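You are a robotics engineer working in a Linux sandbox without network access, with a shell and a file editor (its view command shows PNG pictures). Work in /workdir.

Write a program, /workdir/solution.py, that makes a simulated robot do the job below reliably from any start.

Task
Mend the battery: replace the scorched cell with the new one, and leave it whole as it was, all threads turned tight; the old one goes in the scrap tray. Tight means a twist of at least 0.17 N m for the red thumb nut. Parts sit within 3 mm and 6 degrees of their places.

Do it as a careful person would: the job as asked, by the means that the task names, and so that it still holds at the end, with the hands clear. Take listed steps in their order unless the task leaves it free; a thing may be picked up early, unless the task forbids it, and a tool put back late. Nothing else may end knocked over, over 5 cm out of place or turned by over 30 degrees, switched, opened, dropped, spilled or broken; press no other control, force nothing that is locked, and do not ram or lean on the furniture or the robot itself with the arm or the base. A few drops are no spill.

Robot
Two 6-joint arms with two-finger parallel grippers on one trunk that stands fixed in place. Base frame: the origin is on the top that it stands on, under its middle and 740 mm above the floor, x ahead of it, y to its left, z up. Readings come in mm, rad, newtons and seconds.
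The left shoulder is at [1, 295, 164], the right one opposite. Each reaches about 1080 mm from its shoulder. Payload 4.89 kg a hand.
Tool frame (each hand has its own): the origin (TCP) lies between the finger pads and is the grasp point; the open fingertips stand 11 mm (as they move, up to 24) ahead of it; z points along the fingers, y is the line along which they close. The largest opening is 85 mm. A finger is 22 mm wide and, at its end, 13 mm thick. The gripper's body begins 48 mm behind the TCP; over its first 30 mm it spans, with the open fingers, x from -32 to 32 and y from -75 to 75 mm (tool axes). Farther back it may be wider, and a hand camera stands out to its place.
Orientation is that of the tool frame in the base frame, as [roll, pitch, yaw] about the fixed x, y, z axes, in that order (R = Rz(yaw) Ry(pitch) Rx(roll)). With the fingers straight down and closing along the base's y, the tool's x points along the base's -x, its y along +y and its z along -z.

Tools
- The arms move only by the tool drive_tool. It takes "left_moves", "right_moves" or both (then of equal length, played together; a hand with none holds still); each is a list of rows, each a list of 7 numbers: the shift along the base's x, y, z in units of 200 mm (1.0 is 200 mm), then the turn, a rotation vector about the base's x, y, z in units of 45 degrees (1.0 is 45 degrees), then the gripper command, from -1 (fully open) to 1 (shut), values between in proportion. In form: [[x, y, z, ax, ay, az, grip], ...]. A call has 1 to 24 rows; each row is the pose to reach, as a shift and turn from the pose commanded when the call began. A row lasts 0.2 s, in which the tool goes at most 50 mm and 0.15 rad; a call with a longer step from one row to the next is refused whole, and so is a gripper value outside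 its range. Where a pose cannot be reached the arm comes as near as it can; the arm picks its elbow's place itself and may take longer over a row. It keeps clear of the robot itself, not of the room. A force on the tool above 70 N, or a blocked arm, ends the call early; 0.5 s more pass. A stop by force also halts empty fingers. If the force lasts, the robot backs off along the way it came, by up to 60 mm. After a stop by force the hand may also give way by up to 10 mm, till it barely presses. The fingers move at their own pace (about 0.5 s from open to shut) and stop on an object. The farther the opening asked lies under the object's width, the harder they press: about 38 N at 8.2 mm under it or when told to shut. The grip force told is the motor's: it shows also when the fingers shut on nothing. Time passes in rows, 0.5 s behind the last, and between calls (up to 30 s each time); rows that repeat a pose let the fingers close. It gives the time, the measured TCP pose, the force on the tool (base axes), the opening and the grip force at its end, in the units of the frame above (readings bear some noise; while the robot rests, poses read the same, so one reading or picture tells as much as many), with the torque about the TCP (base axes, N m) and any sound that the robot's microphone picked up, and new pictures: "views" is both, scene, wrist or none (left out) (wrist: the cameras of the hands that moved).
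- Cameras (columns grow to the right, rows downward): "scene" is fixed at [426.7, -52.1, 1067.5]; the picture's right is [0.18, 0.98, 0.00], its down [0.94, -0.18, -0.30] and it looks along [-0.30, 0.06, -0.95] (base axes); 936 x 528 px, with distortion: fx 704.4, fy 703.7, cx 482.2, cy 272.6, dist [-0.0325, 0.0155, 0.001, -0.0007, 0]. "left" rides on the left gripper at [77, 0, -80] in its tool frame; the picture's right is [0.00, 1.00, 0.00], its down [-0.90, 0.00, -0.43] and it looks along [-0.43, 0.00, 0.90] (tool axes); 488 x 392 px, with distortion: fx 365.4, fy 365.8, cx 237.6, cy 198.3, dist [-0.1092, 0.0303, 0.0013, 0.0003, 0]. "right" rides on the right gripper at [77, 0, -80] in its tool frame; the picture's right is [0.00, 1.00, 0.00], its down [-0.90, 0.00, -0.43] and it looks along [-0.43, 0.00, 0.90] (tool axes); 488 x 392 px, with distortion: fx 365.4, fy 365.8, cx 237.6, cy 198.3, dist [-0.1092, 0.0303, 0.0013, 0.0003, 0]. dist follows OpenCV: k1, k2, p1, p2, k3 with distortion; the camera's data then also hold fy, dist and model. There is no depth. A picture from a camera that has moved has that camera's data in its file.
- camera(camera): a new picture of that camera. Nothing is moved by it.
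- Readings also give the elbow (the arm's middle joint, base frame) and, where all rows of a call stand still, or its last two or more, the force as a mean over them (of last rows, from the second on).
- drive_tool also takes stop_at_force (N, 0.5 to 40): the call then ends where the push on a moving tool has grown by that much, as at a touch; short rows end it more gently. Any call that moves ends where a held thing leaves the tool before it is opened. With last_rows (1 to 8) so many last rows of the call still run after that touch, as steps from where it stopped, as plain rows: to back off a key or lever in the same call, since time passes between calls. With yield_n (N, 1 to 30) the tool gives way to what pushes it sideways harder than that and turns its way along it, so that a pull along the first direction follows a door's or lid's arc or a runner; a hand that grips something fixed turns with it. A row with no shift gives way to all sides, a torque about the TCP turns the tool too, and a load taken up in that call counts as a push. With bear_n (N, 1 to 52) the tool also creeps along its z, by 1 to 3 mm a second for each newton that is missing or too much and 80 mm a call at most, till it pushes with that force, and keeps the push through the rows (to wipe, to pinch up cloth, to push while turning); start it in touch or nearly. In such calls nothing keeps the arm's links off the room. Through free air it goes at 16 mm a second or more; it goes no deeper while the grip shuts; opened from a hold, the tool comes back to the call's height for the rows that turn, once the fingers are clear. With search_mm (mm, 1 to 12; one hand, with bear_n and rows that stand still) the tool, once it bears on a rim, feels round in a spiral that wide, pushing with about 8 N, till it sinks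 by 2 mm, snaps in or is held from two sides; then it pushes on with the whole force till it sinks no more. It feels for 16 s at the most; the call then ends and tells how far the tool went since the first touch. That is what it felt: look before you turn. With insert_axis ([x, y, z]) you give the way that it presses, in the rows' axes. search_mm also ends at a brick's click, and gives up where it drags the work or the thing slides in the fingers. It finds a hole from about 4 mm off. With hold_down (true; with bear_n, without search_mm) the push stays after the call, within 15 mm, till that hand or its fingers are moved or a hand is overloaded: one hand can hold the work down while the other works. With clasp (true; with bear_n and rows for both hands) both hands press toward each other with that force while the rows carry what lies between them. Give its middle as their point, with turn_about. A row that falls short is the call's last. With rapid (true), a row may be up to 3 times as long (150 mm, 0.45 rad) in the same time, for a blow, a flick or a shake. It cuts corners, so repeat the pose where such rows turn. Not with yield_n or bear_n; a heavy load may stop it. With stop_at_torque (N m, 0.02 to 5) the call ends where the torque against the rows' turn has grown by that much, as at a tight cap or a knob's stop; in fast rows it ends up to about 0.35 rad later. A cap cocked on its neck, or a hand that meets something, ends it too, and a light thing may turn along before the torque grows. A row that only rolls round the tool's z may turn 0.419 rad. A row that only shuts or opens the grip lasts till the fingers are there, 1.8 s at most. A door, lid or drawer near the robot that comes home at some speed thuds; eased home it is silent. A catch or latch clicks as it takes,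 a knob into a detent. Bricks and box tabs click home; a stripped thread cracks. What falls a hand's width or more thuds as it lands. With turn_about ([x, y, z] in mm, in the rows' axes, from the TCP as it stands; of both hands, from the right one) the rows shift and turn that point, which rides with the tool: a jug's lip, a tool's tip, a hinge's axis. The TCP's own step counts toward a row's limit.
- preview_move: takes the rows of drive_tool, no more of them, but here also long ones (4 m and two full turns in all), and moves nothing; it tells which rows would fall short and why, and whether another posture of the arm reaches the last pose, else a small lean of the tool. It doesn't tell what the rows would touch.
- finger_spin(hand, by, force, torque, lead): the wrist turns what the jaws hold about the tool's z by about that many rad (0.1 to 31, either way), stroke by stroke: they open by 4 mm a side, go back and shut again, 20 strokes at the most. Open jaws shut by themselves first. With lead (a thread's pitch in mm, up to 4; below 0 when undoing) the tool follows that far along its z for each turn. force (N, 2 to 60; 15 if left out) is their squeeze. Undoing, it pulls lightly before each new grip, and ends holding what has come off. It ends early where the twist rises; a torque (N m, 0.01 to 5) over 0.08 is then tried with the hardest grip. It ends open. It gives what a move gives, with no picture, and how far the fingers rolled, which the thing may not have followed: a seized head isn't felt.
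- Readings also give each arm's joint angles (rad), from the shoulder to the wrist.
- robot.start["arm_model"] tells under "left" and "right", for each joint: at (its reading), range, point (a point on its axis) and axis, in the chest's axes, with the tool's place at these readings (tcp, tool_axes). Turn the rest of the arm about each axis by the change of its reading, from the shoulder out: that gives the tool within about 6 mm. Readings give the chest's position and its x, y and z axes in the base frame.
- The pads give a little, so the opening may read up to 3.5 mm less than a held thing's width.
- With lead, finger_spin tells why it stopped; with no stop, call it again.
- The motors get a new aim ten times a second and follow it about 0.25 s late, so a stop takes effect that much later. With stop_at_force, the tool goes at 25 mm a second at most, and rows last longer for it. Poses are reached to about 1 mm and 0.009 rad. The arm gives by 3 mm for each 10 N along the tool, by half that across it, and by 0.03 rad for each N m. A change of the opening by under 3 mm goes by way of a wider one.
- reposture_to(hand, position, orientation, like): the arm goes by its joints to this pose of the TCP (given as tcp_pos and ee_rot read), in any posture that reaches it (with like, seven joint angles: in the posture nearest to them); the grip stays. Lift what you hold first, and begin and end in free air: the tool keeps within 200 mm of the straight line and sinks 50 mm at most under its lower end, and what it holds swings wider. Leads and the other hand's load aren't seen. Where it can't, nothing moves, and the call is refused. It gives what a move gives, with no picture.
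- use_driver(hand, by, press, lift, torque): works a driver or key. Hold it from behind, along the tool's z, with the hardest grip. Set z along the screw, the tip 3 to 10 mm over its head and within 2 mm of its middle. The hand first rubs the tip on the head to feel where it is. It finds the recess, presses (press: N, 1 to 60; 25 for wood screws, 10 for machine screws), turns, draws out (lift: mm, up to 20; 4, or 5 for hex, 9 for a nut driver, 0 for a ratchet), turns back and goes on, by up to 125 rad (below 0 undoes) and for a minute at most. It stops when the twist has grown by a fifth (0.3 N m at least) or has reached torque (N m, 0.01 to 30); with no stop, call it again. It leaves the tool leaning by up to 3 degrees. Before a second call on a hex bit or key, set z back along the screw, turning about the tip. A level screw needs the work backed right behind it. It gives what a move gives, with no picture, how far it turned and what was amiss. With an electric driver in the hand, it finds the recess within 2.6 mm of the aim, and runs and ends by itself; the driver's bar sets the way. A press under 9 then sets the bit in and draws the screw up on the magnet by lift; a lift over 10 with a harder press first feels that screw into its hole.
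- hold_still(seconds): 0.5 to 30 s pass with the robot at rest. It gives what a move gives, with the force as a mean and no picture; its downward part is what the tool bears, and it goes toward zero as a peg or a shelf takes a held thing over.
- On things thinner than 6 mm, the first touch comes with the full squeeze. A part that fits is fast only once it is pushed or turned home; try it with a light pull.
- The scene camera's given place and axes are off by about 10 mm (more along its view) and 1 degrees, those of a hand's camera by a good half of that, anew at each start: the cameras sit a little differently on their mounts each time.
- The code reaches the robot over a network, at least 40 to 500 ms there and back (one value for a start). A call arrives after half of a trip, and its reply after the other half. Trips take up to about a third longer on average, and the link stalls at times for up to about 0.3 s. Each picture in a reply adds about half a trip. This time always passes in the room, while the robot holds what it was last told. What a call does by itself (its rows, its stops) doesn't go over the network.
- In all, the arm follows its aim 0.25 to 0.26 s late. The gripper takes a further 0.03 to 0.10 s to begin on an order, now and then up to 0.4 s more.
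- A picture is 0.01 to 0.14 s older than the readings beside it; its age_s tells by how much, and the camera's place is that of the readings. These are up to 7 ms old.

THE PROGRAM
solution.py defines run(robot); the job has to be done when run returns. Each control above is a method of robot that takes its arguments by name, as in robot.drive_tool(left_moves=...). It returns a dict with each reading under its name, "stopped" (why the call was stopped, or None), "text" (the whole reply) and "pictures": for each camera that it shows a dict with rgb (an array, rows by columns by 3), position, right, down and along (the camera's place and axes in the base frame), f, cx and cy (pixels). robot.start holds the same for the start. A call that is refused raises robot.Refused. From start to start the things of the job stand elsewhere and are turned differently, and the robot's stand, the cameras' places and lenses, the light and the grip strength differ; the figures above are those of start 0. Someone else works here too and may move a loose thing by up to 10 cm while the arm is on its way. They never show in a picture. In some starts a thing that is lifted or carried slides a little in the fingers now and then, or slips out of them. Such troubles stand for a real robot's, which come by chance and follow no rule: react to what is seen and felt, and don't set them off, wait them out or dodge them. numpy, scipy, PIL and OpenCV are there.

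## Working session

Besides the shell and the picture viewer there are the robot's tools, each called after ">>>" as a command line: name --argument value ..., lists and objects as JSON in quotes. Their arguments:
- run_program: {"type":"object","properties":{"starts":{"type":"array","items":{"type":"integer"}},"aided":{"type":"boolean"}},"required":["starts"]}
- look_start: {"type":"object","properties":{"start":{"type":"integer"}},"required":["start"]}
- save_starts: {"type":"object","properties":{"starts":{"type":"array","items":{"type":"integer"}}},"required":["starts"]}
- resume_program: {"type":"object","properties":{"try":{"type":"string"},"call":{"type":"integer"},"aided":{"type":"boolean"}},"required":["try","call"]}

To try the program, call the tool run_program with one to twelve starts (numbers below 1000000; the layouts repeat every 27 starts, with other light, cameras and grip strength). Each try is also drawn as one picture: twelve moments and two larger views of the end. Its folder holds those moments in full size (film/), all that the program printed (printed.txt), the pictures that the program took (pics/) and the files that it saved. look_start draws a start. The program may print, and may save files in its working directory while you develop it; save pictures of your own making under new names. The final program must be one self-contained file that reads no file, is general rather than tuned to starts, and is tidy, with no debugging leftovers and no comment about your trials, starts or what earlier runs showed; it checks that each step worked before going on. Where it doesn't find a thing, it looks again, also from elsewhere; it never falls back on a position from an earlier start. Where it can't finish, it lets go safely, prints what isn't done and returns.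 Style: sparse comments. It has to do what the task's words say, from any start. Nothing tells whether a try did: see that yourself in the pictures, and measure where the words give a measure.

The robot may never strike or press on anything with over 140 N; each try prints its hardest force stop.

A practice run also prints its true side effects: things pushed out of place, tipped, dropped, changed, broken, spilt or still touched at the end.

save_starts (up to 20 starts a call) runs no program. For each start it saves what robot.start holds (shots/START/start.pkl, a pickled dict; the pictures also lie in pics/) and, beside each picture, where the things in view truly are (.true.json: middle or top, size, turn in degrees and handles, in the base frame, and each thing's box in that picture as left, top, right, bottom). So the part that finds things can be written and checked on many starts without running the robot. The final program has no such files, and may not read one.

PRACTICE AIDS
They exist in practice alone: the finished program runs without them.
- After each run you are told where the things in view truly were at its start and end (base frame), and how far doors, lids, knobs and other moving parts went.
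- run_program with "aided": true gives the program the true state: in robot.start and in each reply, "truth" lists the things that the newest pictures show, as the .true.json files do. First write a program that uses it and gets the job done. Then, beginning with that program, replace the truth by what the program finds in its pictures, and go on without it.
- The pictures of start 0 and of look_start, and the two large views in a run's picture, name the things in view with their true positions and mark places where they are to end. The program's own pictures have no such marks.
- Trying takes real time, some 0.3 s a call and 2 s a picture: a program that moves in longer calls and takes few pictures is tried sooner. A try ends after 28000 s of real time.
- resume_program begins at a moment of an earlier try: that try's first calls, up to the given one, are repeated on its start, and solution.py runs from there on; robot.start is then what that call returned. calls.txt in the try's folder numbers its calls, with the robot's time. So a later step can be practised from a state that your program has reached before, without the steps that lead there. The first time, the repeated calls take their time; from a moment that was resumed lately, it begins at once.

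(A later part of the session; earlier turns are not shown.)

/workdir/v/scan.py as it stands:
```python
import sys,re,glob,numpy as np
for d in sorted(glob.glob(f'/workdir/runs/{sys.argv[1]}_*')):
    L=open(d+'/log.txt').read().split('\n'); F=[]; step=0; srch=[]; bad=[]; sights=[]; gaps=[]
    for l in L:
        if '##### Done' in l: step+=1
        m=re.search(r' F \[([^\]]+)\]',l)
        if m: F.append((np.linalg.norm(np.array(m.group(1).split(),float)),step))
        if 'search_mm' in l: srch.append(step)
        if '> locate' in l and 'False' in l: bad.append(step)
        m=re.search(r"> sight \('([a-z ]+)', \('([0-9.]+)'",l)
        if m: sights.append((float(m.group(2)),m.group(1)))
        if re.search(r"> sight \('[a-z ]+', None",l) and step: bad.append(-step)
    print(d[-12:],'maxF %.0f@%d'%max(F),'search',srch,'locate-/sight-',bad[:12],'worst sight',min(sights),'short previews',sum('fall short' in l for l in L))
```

```bash
cd /workdir && cp -r src v/src_032 && python3 v/scan.py 032 2>&1 | head -80; cat lg.sh; grep -n "stuck" runs/032_start180/log.txt | head
```

```text
032_start135 maxF 6@3 search [] locate-/sight- [] worst sight (0.67, 'new cell') short previews 120
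032_start136 maxF 10@8 search [7, 8] locate-/sight- [] worst sight (0.66, 'scrap tray') short previews 4
032_start137 maxF 6@10 search [] locate-/sight- [] worst sight (0.66, 'new cell') short previews 15
032_start138 maxF 4@10 search [10] locate-/sight- [] worst sight (0.6, 'scrap tray') short previews 0
032_start142 maxF 5@11 search [7] locate-/sight- [] worst sight (0.68, 'new cell') short previews 15
032_start143 maxF 6@9 search [8] locate-/sight- [] worst sight (0.79, 'scrap tray') short previews 12
032_start153 maxF 5@11 search [] locate-/sight- [] worst sight (0.65, 'new cell') short previews 82
032_start154 maxF 5@10 search [] locate-/sight- [-1] worst sight (0.63, 'scrap tray') short previews 57
032_start155 maxF 7@3 search [] locate-/sight- [] worst sight (0.75, 'new cell') short previews 0
032_start159 maxF 5@3 search [] locate-/sight- [] worst sight (0.75, 'new cell') short previews 0
032_start180 maxF 5@11 search [7] locate-/sight- [6] worst sight (0.71, 'new cell') short previews 90
032_start186 maxF 5@9 search [] locate-/sight- [] worst sight (0.76, 'new cell') short previews 0
#!/bin/bash
# lg.sh run_start from to [width]
sed -n "$2,$3p" runs/$1/log.txt | sed -e "s/{'camera': 'right'}.*//" -e "s/stopped in row \([0-9]*\) (right hand): the force on the tool changed by as much as was asked.*/STOP\1/" -e "s/'stop_at_force'/saf/" -e "s/ r drive//" -e "s/  */ /g" -e "s/\[ /[/g" -e "s/z\[-\?0\. -\?0\. 1\.\]//g" -e "s/'//g" | cut -c1-${4:-200}
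393: 728.0 ##### Trouble: the lid is stuck.
```

```bash
cd /workdir && cat src/a_motion.py src/d_hand.py
```

```text
"""Replace the scorched cell of the battery pack, with the right arm and its hand camera.

Lengths are in mm and angles in degrees, unless a name says otherwise.
"""
import contextlib
import copy
import functools
import itertools
import re

import cv2
import numpy as np
from scipy.optimize import least_squares
from scipy.spatial.transform import Rotation as Rot

UP = np.array([0.0, 0.0, 1.0])
FLAT = np.array([1.0, 1.0, 0.0])
FLIP = Rot.from_euler("x", 180, degrees=True)
OPEN, SHUT = 85.0, 0.0
MAX_CALLS = 4000


class Trouble(Exception):
    """A step went wrong in a way that a new look and a new attempt may mend."""


class GiveUp(Exception):
    """The job cannot be finished."""


def unit(v):
    return np.asarray(v, float) / max(np.linalg.norm(v), 1e-9)


def heading(deg):
    return np.array([np.cos(np.radians(deg)), np.sin(np.radians(deg)), 0.0])


def bearing(v):
    return np.degrees(np.arctan2(v[1], v[0]))


def about_z(deg):
    return Rot.from_euler("z", deg, degrees=True)


def tip_over(deg, toward):
    return Rot.from_rotvec(heading(toward + 90) * np.radians(deg))


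def angle_between(a, b):
    return np.degrees(np.arctan2(np.linalg.norm(np.cross(a, b)), np.dot(a, b)))


def swing(a, b):
    """The shortest rotation that takes direction a to direction b."""
    return Rot.from_rotvec(unit(np.cross(a, b)) * np.radians(angle_between(a, b)))


def nearest_rest(r):
    """The orientation nearest to r in which a round thing stands on either end or lies."""
    axis = r.apply(UP)
    return swing(axis, unit(axis * (UP if abs(axis[2]) > 0.7 else FLAT))) * r


class Pose:
    def __init__(self, p=(0, 0, 0), r=None):
        self.p = np.array(p, float)
        self.r = Rot.identity() if r is None else r

    def __mul__(self, other):
        return Pose(self.p + self.r.apply(other.p), self.r * other.r)

    def inv(self):
        return Pose(-self.r.inv().apply(self.p), self.r.inv())

    def to_world(self, points):
        return np.asarray(points, float) @ self.r.as_matrix().T + self.p

    def to_local(self, points):
        return (np.asarray(points, float) - self.p) @ self.r.as_matrix()

    def axis(self, i):
        return self.r.as_matrix()[:, i]

    def shifted(self, d):
        return Pose(self.p + d, self.r)

    def raised_to(self, z):
        return self.shifted(UP * max(z - self.p[2], 0))

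    def spun(self, deg):
        return Pose(self.p, about_z(deg) * self.r)

    @property
    def yaw(self):
        return bearing(self.axis(0))


def hand_down(yaw, lean=0.0, toward=0.0):
    """Fingers down, the camera on the side `yaw`, the wrist leaning to the side `toward`."""
    return tip_over(lean, toward) * about_z(yaw) * FLIP


def lean_and_yaw(r):
    """In rad; the yaw is given on the branch that the wrist's last joint can follow."""
    lean = swing(UP, -r.apply(UP))
    yaw = Pose(r=lean.inv() * r).yaw
    return np.append(lean.as_rotvec(), np.radians((yaw + 300) % 360 - 300))


def hand_yaw(pose):
    return np.degrees(lean_and_yaw(pose.r)[3])


def between(a, b, f):
    v = (1 - f) * lean_and_yaw(a.r) + f * lean_and_yaw(b.r)
    return Pose((1 - f) * a.p + f * b.p, Rot.from_rotvec(v[:3]) * Rot.from_rotvec(UP * v[3]) * FLIP)


def tip_reach(gap):
    """How far the fingertips stand ahead of the TCP at this opening."""
    return float(np.interp(gap, [0, 17, 33, 50, 70, 85], [24.0, 24.4, 23.3, 21.0, 16.5, 11.0]))


class Arm:
    def __init__(self, robot, hand):
        self.robot, self.hand = robot, hand
        self.reply = robot.start
        self.gap_aim = OPEN
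        self.hold_gap = None
        self.calls = 0
        self.base = np.array(robot.start["arm_model"][hand]["point"][0]) * FLAT

    def read(self, name):
        return np.array(self.reply[f"{self.hand}_{name}"], float)

    @property
    def pose(self):
        return Pose(self.read("tcp_pos"), Rot.from_euler("xyz", self.read("ee_rot")))

    @property
    def gap(self):
        return float(self.read("finger_gap"))

    def call(self, name, **args):
        self.calls += 1
        if self.calls > MAX_CALLS:
            raise GiveUp("too many attempts")
        try:
            reply = getattr(self.robot, name)(**args)
        except self.robot.Refused as refusal:
            raise Trouble(f"a move was refused: {refusal}") from None
        if f"{self.hand}_tcp_pos" in reply:
            self.reply = reply
        return reply

    def rows(self, steps):
        start, rows, last = self.pose, [], np.zeros(3)
        for pose, gap in steps:
            turn = (pose.r * start.r.inv()).as_rotvec()
            last = min(turn, turn - 2 * np.pi * unit(turn), key=lambda v: np.linalg.norm(v - last))
            grip = np.clip(1 - 2 * gap / OPEN, -1, 1)
            rows.append([float(v) for v in (*(pose.p - start.p) / 200, *last / (np.pi / 4), grip)])
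        return {f"{self.hand}_moves": rows}

    def play(self, steps, **options):
        """Run (pose, gap) rows. Tells whether a stop that was asked for ended them."""
        stopped = self.call("drive_tool", **self.rows(steps), **options)["stopped"]
        self.gap_aim = steps[-1][1]
        if self.hold_gap and abs(self.gap - self.hold_gap) > 1.6:
            raise Trouble("the held thing has slipped")
        if stopped and not options:
            raise Trouble(stopped)
        return bool(stopped)

    def move(self, goal, gap=None, step=40.0, turn_step=8.0, **options):
        start, gap = self.pose, self.gap_aim if gap is None else gap
        turn = np.degrees(lean_and_yaw(goal.r) - lean_and_yaw(start.r))
        angle = np.linalg.norm(turn[:3]) + abs(turn[3])
        n = int(max(np.linalg.norm(goal.p - start.p) / step, angle / turn_step)) + 1
        shares = [0.4 / n, *(np.arange(1, n) / n), 1 - 0.4 / n, 1.0] if n > 1 else [1.0]
        steps = [(between(start, goal, f), gap) for f in shares]
        for i in range(0, len(steps), 20):
            if self.play(steps[i:i + 20], **options):
                return True
        if np.linalg.norm(self.pose.p - goal.p) > 8:
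            raise Trouble("a pose was not reached")
        return False

    def settle(self, goal):
        """Take out the small error with which a pose is reached."""
        for _ in range(3):
            if np.linalg.norm(goal.p - self.pose.p) < 0.6 or np.linalg.norm(self.read("contact_force")) > 5:
                break
            self.move(goal)

    def approach(self, goal):
        if self.feel_to(goal, 5.0, 10.0):
            raise Trouble("the hand met something on its way")

    def feel(self, rise, force=3.0, step=2.0):
        """Go up by `rise`, or down, until something resists; tells whether it did."""
        return self.feel_to(self.pose.shifted(UP * rise), force, step)

    def feel_to(self, goal, force=3.0, step=2.0):
        """A stop counts only if a second push ends at the same place."""
        last = None
        for _ in range(6):
            if not self.move(goal, step=step, stop_at_force=force):
                return False
            if last is not None and np.linalg.norm(self.pose.p - last) < 1.5:
                break
            last = self.pose.p
        return True

    def set_gap(self, gap):
        self.play([(self.pose, gap)])

    def weight(self):
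        self.call("hold_still", seconds=1.0)
        return -self.read("contact_force")[2]

    def can_follow(self, poses):
        """The first leg, straight up the way that the hand came, is taken on trust."""
        legs = zip([self.pose, *poses], poses)
        steps = [(between(a, b, f), self.gap_aim) for a, b in legs for f in (1 / 3, 2 / 3, 1)]
        try:
            text = self.call("preview_move", **self.rows(steps))["text"]
        except Trouble:
            return False
        return not re.search(r"fall short(?!: row [123](, [123])* \()", text)

    def turn_aside(self, direction):
        """Swing the arm about its base till the hand is in that direction, high over the table."""
        self.call("hold_still", seconds=0.5)
        start = self.pose
        offset = (start.p - self.base) * FLAT
        sweep, radius = direction - bearing(offset), np.linalg.norm(offset)
        steps = []
        for f in np.linspace(0, 1, 25)[1:]:
            p = self.base + heading(bearing(offset) + sweep * f) * (radius + (560 - radius) * f)
            p[2] = start.p[2] + (420 - start.p[2]) * min(1, 3 * f)
            steps.append((Pose(p, about_z(sweep * f) * start.r), OPEN))
        self.play(steps)


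TRAVEL_FLOOR, LOW_FLOOR = 118.0, 55.0
LEFT_AHEAD, LEFT_OUT, LEFT_ROOM = -29.0, 39.0, 335.0
MAX_SLIDE = 20.0
REACH_MARGIN, ROLL_MARGIN = np.array([-3.0, 0.0, -8.0]), 4.0
YAWS = np.arange(-255, 1, 15)
LOOKOUTS = [Pose(p, hand_down(yaw)) for p, yaw in (
    ((260, -150, 330), 0), ((260, 150, 330), 0), ((130, 130, 280), -20), ((70, -170, 280), -20),
    ((120, -160, 260), -100), ((220, 10, 280), -180), ((220, 170, 260), -90), ((220, -130, 260), -250))]


def way(poses, count=12):
    return [between(a, b, f) for a, b in zip(poses, poses[1:]) for f in np.linspace(0, 1, count)]


def keep_tips_over(tool, gap, level):
    lowest = tool.to_world(corners(fingers(gap)[::2]))[:, 2].min()
    return tool.shifted(UP * max(level + 1.8 - lowest, 0))


def tool_poses(targets, hold, gap):
    """Where the tool has to be for the thing that it holds to be at the targets."""
    return (keep_tips_over(target * hold.inv(), gap, 0) for target in targets)


class Hand:
    """The right hand: it looks for things, picks them up and puts them down."""

    def __init__(self, robot):
        self.arm, self.left = Arm(robot, "right"), Arm(robot, "left")
        self.left_side = None
        self.keep_off = [(self.arm.base, 312), (self.left.base, LEFT_ROOM + 12)]
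        self.scene = Scene()
        self.eye = self.held = self.hold = self.source = self.doubted = None
        self.snags = []

    def park_left(self, side):
        if side != self.left_side:
            if self.left_side is not None:
                self.travel([Pose(HUB + 250 * UP, hand_down(-90))])
            self.left.turn_aside(side)
            self.left_side = side

    def shift_left(self):
        self.park_left(LEFT_OUT if self.left_side == LEFT_AHEAD else LEFT_AHEAD)

    def look(self):
        picture = self.arm.call("camera", camera="right")["pictures"]["right"]
        self.eye = self.eye or Eye(picture, self.arm.pose)
        if self.held:
            self.held.pose = self.arm.pose * self.hold
        return View(self.eye, picture, self.arm.pose, self.arm.gap)

    def elbow_room(self, tool):
        arm = arm_points(tool, self.arm.base)
        if arm is None:
            return -1.0
        anchor = self.scene.pack or self.scene.lid.pose or Pose(HUB)
        return (arm[-1] - anchor.p) @ SIDE_WALL_NORMAL + SIDE_WALL_DISTANCE - 72

    def clearance(self, tool, gap, obstacles):
        if self.elbow_room(tool) < 0:
            return -1.0
        arm = arm_points(tool, self.arm.base)
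        points = tool.to_world(hand_points(gap))
        low = points[points[:, 2] < max(135, points[:, 2].min() + 1)]
        room = [points[:, 2].min(), points[:, 0].min() + 110, arm[:, 2].min() - 75]
        for solid in obstacles:
            near, girth = (points, 28) if solid in TRUNK else (low, 70)
            room += [solid.distance(near).min(), solid.distance(arm).min() - girth]
        return min(room)

    def outline(self):
        """Points of the hand and of what it holds, in the tool frame."""
        load = [self.hold.to_world(corners(self.held.solids))] if self.held else []
        return np.vstack([hand_points(20)[::5], *load])

    def route_ends(self, goal, floor):
        """The present pose and the goal, raised till the hand and its load stay over the floor."""
        start, points = self.arm.pose, self.outline()
        hang = max(-between(start, goal, f).r.apply(points)[:, 2].min() for f in np.linspace(0, 1, 5))
        return [pose.raised_to(floor + hang) for pose in (start, goal)]

    def route(self, goal):
        """Poses that lead up, round the trunk and over the goal, or None."""
        ends, points = self.route_ends(goal, TRAVEL_FLOOR), self.outline()
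        in_front = [pose.shifted([max(190 - pose.p[0], 0), 0, 0]) for pose in ends]
        at_hub = [Pose(HUB + UP * (pose.p[2] + 40), pose.r) for pose in ends]
        beyond = goal.shifted(REACH_MARGIN).spun(ROLL_MARGIN * np.sign(hand_yaw(goal) - YAWS.mean()))
        for via in ([], in_front, at_hub):
            poses = [ends[0], *via, ends[1]]
            room = [min(self.elbow_room(pose), TRUNK[0].distance(pose.to_world(points)).min() - 6) for pose in way(poses)]
            if min(room) > min(room[0], 0) - 1 and self.arm.can_follow([*poses, goal, beyond]):
                return poses
        return None

    def low_route(self, goal):
        """Poses that carry the held thing low, past the tall things and not over them, or None."""
        ends, obstacles = self.route_ends(goal, LOW_FLOOR), self.scene.obstacles(self.held)
        if ends[0].p[2] < self.arm.pose.p[2] + 10 or ends[1].p[2] < goal.p[2] + 35:
            return None
        outside_pack = [end.shifted(45 * unit((end.p - self.scene.pack.p) * FLAT))
                        for end in ends if self.scene.over_pack(end.p)]
        poses = [ends[0], *outside_pack, ends[1]]
        load, steps = self.hold.to_world(self.held.solids[0].surface(6)), way(poses, 20)
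        room = [min(self.clearance(pose, round(self.arm.gap), obstacles),
                    *(solid.distance(pose.to_world(load)).min() for solid in obstacles)) for pose in steps]
        wanted = [min(16, *(room[i] + 0.15 * np.linalg.norm(pose.p - steps[i].p) for i in (0, -1))) for pose in steps]
        return poses if min(np.subtract(room, wanted)) > -1 and self.arm.can_follow(poses) else None

    def is_clear(self, goal, gap, obstacles):
        return all(self.clearance(goal.shifted(UP * h), gap, obstacles) > 1 for h in (0, 20, 45))

    def choose(self, goals, gap, but=None):
        """The first goal that is clear and within reach, with the route to it."""
        obstacles = self.scene.obstacles(but or self.held)
        for goal in itertools.islice((goal for goal in goals if self.is_clear(goal, gap, obstacles)), 90):
            route = self.route(goal)
            if route:
                return goal, route
        return None, []

    def travel(self, goals, gap=OPEN, but=None):
        """Go over the first goal that will do, and give it."""
        goal, route = self.choose(goals, gap, but)
        if goal and self.held:
            route = self.low_route(goal) or route
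        for pose in route:
            keep = self.held or pose is route[0]
            turn = (pose.r * self.arm.pose.r.inv()).magnitude()
            if np.linalg.norm(pose.p - self.arm.pose.p) > 2 or turn > 0.03 or not (keep or gap == self.arm.gap_aim):
                self.arm.move(pose, None if keep else gap)
        return goal

    def look_out(self, lookout):
        """A view from the lookout, or from as near to it as the arm can come; or None."""
        inward = unit((HUB - lookout.p) * FLAT)
        return self.travel([lookout.shifted(inward * aside) for aside in (0, 40, 80, 120)]) and self.look()

    def vantages(self, thing, used):
        """Poses to look at the thing from, away from the camera places used, the best first."""
        point = thing.pose.p
        height = max(point[2] + 85, 200 if thing is self.scene.tray else 145)
        poses = [Pose(point * FLAT + unit((HUB - point) * FLAT) * aside + UP * (height + 0.6 * aside), hand_down(yaw))
                 for aside in (0, 45, 90) for yaw in YAWS[1::2]]
        leaning = [hand_down(*turn) for turn in itertools.product(YAWS[1::3], (25, 45), range(-90, 136, 45))]
        poses += [Pose(point - 160 * r.apply(UP), r) for r in leaning]
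        obstacles = self.scene.obstacles(thing)
        marks = thing.pose.to_world(thing.solids[0].shape[::9] * 0.7)

        def cost(pose):
            camera = pose * self.eye.mount
            rays = np.linspace(marks, camera.p, 25)[2:]
            blocked = np.any([solid.distance(rays.reshape(-1, 3)) < 1 for solid in obstacles], axis=0)
            off_axis = angle_between(camera.axis(2), point - camera.p)
            spread = min([120, *(np.linalg.norm(camera.p - p) for p in used)])
            return (300 * blocked.reshape(rays.shape[:2]).any(0).mean() + 5 * max(off_axis - 12, 0) + pose.p[2]
                    + 400 * (1 + pose.axis(2)[2]) - 0.7 * spread + 0.25 * abs(hand_yaw(pose) - hand_yaw(self.arm.pose)))

        fresh = [pose for pose in poses if all(np.linalg.norm((pose * self.eye.mount).p - p) > 60 for p in used)]
        return sorted(fresh, key=cost)

    def measure(self, thing):
        """Look closely, from two sides, where the thing is thought to be. Tells whether it is about there."""
        sightings, used = [], []
        while len(used) < 4 and len(used) - len(sightings) < 2 and self.travel(self.vantages(thing, used)):
            view = self.look()
            used.append(view.camera.p)
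            sighting = self.scene.sight(thing, view, self.held)
            if sighting:
                thing.pose = sighting[1]
                sightings.append(sighting)
                if len(sightings) > 1 and self.scene.locate(thing, sightings[-2:]):
                    return True
        return False

    def find(self, thing):
        if thing.pose and self.measure(thing):
            return
        for _ in range(2):
            for lookout in LOOKOUTS:
                thing.pose = None
                view = self.look_out(lookout)
                sighting = view and self.scene.sight(thing, view, self.held, 0.5)
                if sighting:
                    thing.pose = sighting[1]
                    if self.measure(thing):
                        return
            self.shift_left()
        thing.pose = None
        raise Trouble(f"the {thing.name} was not found")

    def confirm(self, thing):
        """Make sure at the last moment that nobody has moved the thing since it was measured."""
        if self.doubted is not None and np.linalg.norm(self.doubted - thing.pose.p) < 3:
            return
        view = self.look()
        visible = view.open & ~view.cover(self.scene.hiding(thing, self.held))
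        if view.seen_share(placed(thing.solids, thing.pose), visible) > 0.4:
            pose = self.scene.refit(thing, view, thing.slack(thing.pose, 0), held=self.held)
            if not pose or np.linalg.norm(pose.p - thing.pose.p) > (8 if thing is self.scene.tray else 3.5):
                self.doubted = thing.pose.p
                raise Trouble(f"the {thing.name} is not where it was")

    def reach_round(self, thing, grasps, gaps, confirm=True):
        """Bring the open fingers round the thing with the first grasp that will do, and give it."""
        for gap in gaps:
            grasp = self.travel(grasps, gap, thing)
            if grasp:
                rise = corners(placed(thing.solids, thing.pose))[:, 2].max() + 8 - grasp.to_world(hand_points(gap))[:, 2].min()
                above = grasp.shifted(UP * rise)
                self.arm.approach(above)
                self.arm.settle(above)
                if confirm:
                    self.confirm(thing)
                if not self.arm.feel_to(grasp, 4.5, 4.0):
                    self.arm.settle(grasp)
                elif self.arm.pose.p[2] > grasp.p[2] + 2.5:
                    self.snags.append(grasp)
                    raise Trouble(f"the fingers met something at the {thing.name}")
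                return grasp
        return None

    def untried(self, grasps):
        """Those of the grasps that are not like one at which the hand has met something."""
        return [grasp for grasp in grasps if not any(
            np.linalg.norm(grasp.p - snag.p) < 15 and (grasp.r * snag.r.inv()).magnitude() < 0.1 for snag in self.snags)]

    def grip(self, thing):
        width = thing.span(self.arm.pose)
        self.arm.set_gap(SHUT)
        if abs(self.arm.gap - width) > 4:
            self.arm.set_gap(max(self.arm.gap, width) + 8)
            raise Trouble(f"the fingers missed the {thing.name}")

    def draw_up(self, thing, hold, rise):
        """Lift the gripped thing gently; if it does not come, put it back. Tells whether it came."""
        start = self.arm.pose
        stuck = self.arm.feel(3.5, force=8.0, step=1.2) or self.arm.weight() > 2.2
        if stuck or self.arm.feel(rise - 3.5, force=4.5, step=4.0):
            self.arm.move(start, step=2, stop_at_force=12)
            return False
        self.held, self.hold, self.source = thing, hold, thing.pose
        self.arm.hold_gap = self.arm.gap
        return True

    def pick(self, thing, grasps, gaps=None, rise=8.0, confirm=True):
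        """Tells whether any of the grasps would do."""
        gaps = gaps or [thing.span(grasp) + room for grasp in grasps[:1] for room in (16, 9)]
        grasp = self.reach_round(thing, grasps, gaps, confirm)
        if grasp:
            self.grip(thing)
            if not self.draw_up(thing, grasp.inv() * thing.pose, rise):
                self.arm.set_gap(gaps[-1])
                raise Trouble(f"the {thing.name} is stuck")
            if (shift := self.scene.off_rim(thing)).any():
                self.arm.feel_to(self.arm.pose.shifted(shift), 4.5)
        return bool(grasp)

    def draw_clear(self, thing):
        """Press the shut fingertips on a thing that is hemmed in, and draw it toward more room."""
        obstacles = self.scene.obstacles(thing)
        top = corners(placed(thing.solids, thing.pose))[:, 2].max()
        turns = [hand_down(yaw) for yaw in YAWS] + [
            hand_down(yaw, lean, yaw + side) for lean in (20, 40) for yaw in YAWS[::2] for side in (0, 180)]
        presses = [keep_tips_over(Pose(thing.pose.p - tip_reach(0) * r.apply(UP), r), SHUT, top - 1.8) for r in turns]
        presses = [press for press in presses if self.clearance(press, SHUT, obstacles) > 1]
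        for shift in self.scene.ways_out(thing)[:6]:
            press = self.travel([press for press in presses if all(
                self.clearance(press.shifted(shift * f), SHUT, obstacles) > 1 for f in (0.5, 1))], SHUT, thing)
            if press:
                self.arm.approach(press.shifted(UP * 8))
                if self.arm.feel(-14):
                    self.arm.play([(self.arm.pose.shifted(shift * f), SHUT) for f in np.linspace(0, 1, 12)], bear_n=4)
                    thing.pose = thing.pose.shifted(shift)
                return

    def carry_over(self, targets, gap):
        """Bring the held thing over the first target that will do, and give the tool's pose for it."""
        goal = self.travel(tool_poses(targets, self.hold, gap), gap)
        if not goal:
            raise Trouble(f"no way to the {self.held.name}'s place")
        return goal

    def release(self, gap):
        self.held.pose = self.arm.pose * self.hold
        self.held = self.arm.hold_gap = None
        self.arm.set_gap(gap)

    def lower(self, goal, gap):
        self.arm.approach(goal.shifted(UP * (MAX_SLIDE + 4)))
        if not self.arm.feel_to(goal.shifted(-8 * UP), step=3.0):
            raise Trouble(f"the {self.held.name} did not come to rest")
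        self.release(gap)

    def places(self, thing, r, spins=range(-180, 180, 30)):
        """Poses on the bare table for the thing, turned by r and by one of the spins, the best first."""
        near = (thing.pose.p + self.scene.pack.p) / 2
        spots = [(cost + 0.6 * abs(spin), pose) for spin in spins
                 for cost, pose in self.scene.free_spots(thing, about_z(spin) * r, near, self.keep_off)]
        return [pose for _, pose in sorted(spots, key=lambda spot: spot[0])]

    def set_down(self, targets=(), gap=None):
        """Put the held thing on the first target that will do, else on any free place or back."""
        thing, gap = self.held, gap or round(self.arm.gap) + 14
        anywhere = self.places(thing, nearest_rest(self.source.r))
        for choice in (targets, anywhere, [] if self.scene.over_pack(self.source.p) else [self.source]):
            goal = self.travel(tool_poses(choice, self.hold, gap), gap)
            if goal:
                return self.lower(goal, gap)
        raise Trouble(f"no way to put the {thing.name} down")

    def standing(self, seat, yaw):
        """The pose of the held round thing upright on the seat, with the hand at this yaw."""
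        now = self.arm.pose * self.hold
        return Pose(seat.p, about_z(yaw - hand_yaw(self.arm.pose)) * swing(now.axis(2), UP) * now.r)

    def insert(self, targets, depth, gap):
        """Feel the held thing down past the rim, `depth` over its seat, and let go."""
        for _ in range(3):
            goal = self.carry_over(targets, gap)
            rim = goal.shifted(UP * depth)
            self.arm.approach(rim.shifted(UP * (MAX_SLIDE + 4)))
            if not self.arm.feel_to(rim.shifted(UP * 6), step=4.0):
                self.arm.settle(rim.shifted(UP * 6))
                self.arm.feel_to(goal.shifted(-5 * UP))
            if self.arm.pose.p[2] > goal.p[2] + 2.5:
                self.arm.move(goal, step=2.0, stop_at_force=8.0)
            if self.arm.pose.p[2] > goal.p[2] + 2.5:
                self.arm.play([(self.arm.pose, SHUT)] * 2, bear_n=8, search_mm=5)
            if self.arm.pose.p[2] < rim.p[2] - 3:
                return self.release(gap)
            self.back_off()
        raise Trouble(f"the {self.held.name} does not go into its place")

    def back_off(self):
        """Rise out of any contact; what is held fast is let go."""
        rise = min(TRAVEL_FLOOR - self.arm.pose.to_world(self.outline())[:, 2].min(), 28)
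        if rise > 5 and self.arm.feel(rise, force=5.0, step=4.0) and self.held:
            self.release(self.arm.gap + 9)
            raise Trouble("the held part is caught")

    def recover(self):
        """Get the hand empty and free."""
        if self.held:
            thing, self.arm.hold_gap = self.held, None
            with contextlib.suppress(Trouble):
                self.arm.set_gap(SHUT)
            if self.arm.gap < 7:
                self.held, thing.pose = None, Pose(self.arm.pose.p * FLAT + 80 * UP)
            else:
                self.arm.hold_gap = self.arm.gap
        self.back_off()
        if self.held:
            self.set_down(gap=OPEN)
```

View /workdir/runs/032_start180/film.png

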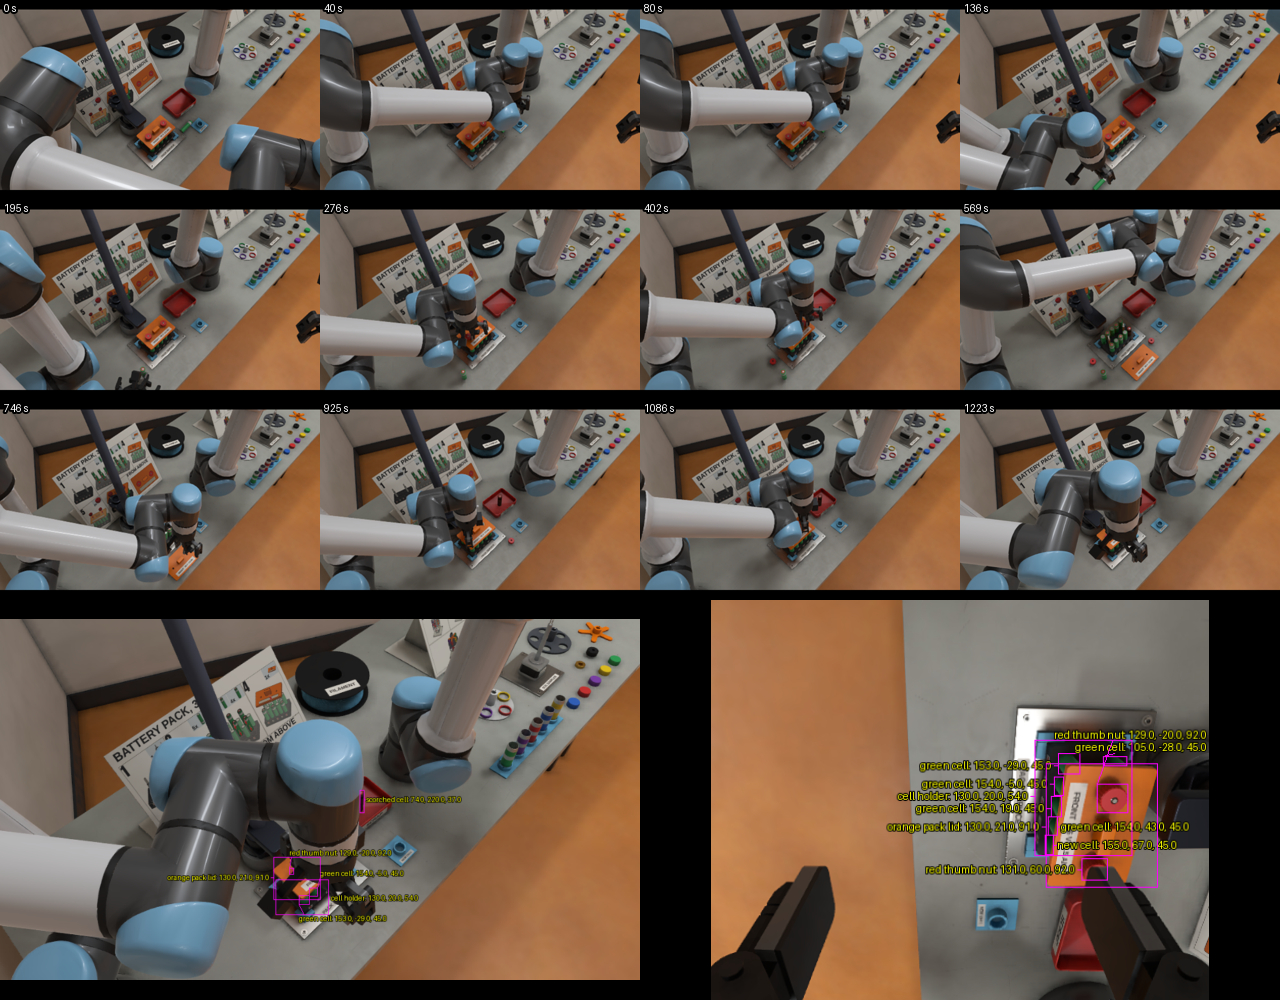

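```bash
cd /workdir && ./lg.sh 032_start180 378 410 220; echo; grep -n "slipped" runs/032_start154/log.txt
```

```text
 708.2 377 [260. 18.6 142.1] yaw -90 lean 0.3 gap 30.2 F [0.3 -0.3 -0.3] Tz 0.01 
 712.4 378 {saf: 5.0} [260.1 18.3 59.7] yaw -89 lean 0.1 gap 30.2 F [-0.7 0.3 -0.5] Tz 0.01 
 713.4 379 [260.1 19.9 58.5] yaw -89 lean 0.1 gap 30.2 F [-0.9 1.4 -0.6] Tz -0.03 
 714.4 380 [259.7 19. 58.6] yaw -90 lean 0.1 gap 30.2 F [-0.5 0.2 0.1] Tz -0.01 
 714.4 381 r camer 
 714.4 > refit (lid, [260. 19.2 3.5]  yaw 0, was, [259.7 19.3 3.5]  yaw 0, tool-d, [0. -0.3 0. ], TRUE, [])
 717.6 382 {saf: 4.5} [261.1 20.6 33.4] yaw -90 lean 0.4 gap 30.2 F [-0.3 0.2 -0.3] Tz -0.01 
 718.5 383 [259.5 18.1 33.8] yaw -90 lean 0.2 gap 30.2 F [0.2 0. -0.1] Tz 0.00 
 719.5 384 [259. 19.4 34. ] yaw -90 lean 0.3 gap 30.2 F [-0.1 1. 0.4] Tz -0.01 
 720.5 385 [259.1 19.4 34. ] yaw -90 lean 0.2 gap 30.2 F [0. 0. -0.9] Tz 0.00 
 721.7 386 [259.1 19.4 34.2] yaw -90 lean 0.4 gap 14.2 F [0.3 -0.3 0.9] Tz 0.05 
 723.5 387 {saf: 8.0} [258.8 19.4 37.1] yaw -90 lean 0.4 gap 14.2 F [0. 0.9 -1.2] Tz 0.02 
 725.3 388 r hold_ {seconds: 1.0} [258.8 19.4 37.1] yaw -90 lean 0.4 gap 14.2 F [0.2 -0.9 -2.3] Tz 0.00 
 726.9 389 {saf: 12} [259.7 19.8 35.4] yaw -90 lean 0.4 gap 14.2 F [-0.1 0.9 -1.2] Tz -0.02 
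 728.0 390 [259.7 19.8 35.5] yaw -90 lean 0.4 gap 23.2 F [0. 0.2 0. ] Tz -0.01 
 728.0 ##### Trouble: the lid is stuck.
 730.9 391 {saf: 5.0} [259.4 19.3 61.7] yaw -90 lean 0.4 gap 23.2 F [-0.8 0. -0.2] Tz 0.00 
 733.9 393 [257.5 18.8 142.5] yaw -90 lean 0.4 gap 23.2 F [0.3 0.2 0.2] Tz -0.02 
 735.4 394 [260.5 19.2 144.3] yaw -90 lean 0.3 gap 85.0 F [-0.7 -0.1 0.3] Tz 0.02 
 735.4 395 r camer 
 735.4 > sight (lid, (0.99, [260. 19.4 3.5]  yaw -180))
 740.9 397 [261.7 20.5 146.3] yaw -180 lean 0.4 gap 85.0 F [-0.9 0. 0. ] Tz 0.01 
 740.9 398 r camer 
 740.9 > sight (lid, (0.99, [259.9 19.5 3.5]  yaw -179))
 740.9 > locate (lid, True, [260. 19.4 3.5]  yaw 0, TRUE, [])
 745.8 400 [259.8 19.9 142.9] yaw -90 lean 0.2 gap 29.7 F [0. 0.1 0.2] Tz 0.02 
 750.1 401 {saf: 5.0} [259.4 19.1 58.1] yaw -90 lean 0.3 gap 29.7 F [-0.9 0.2 0.5] Tz 0.01 
 751.1 402 [260.6 18.9 58. ] yaw -90 lean 0.1 gap 29.7 F [0.1 0.5 0.5] Tz -0.02 
 752.0 403 [260.2 20.1 58.1] yaw -89 lean 0.3 gap 29.7 F [-0.2 -0.4 0.6] Tz -0.02 
 753.0 404 [260.1 18.8 58.9] yaw -90 lean 0.4 gap 29.7 F [-0.4 0.5 -0.1] Tz 0.03 
 753.0 405 r camer 
 753.0 > refit (lid, [260.1 20. 3.5]  yaw 0, was, [260. 19.4 3.5]  yaw 0, tool-d, [-0.5 -0.1 -0. ], TRUE, [])
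 756.1 406 {saf: 4.5} [259.6 20.1 34.6] yaw -90 lean 0.2 gap 29.7 F [0.3 -0.6 0.2] Tz 0.04 

158: 427.7 ##### Trouble: the held thing has slipped.
254: 586.3 ##### Trouble: the held thing has slipped.
```

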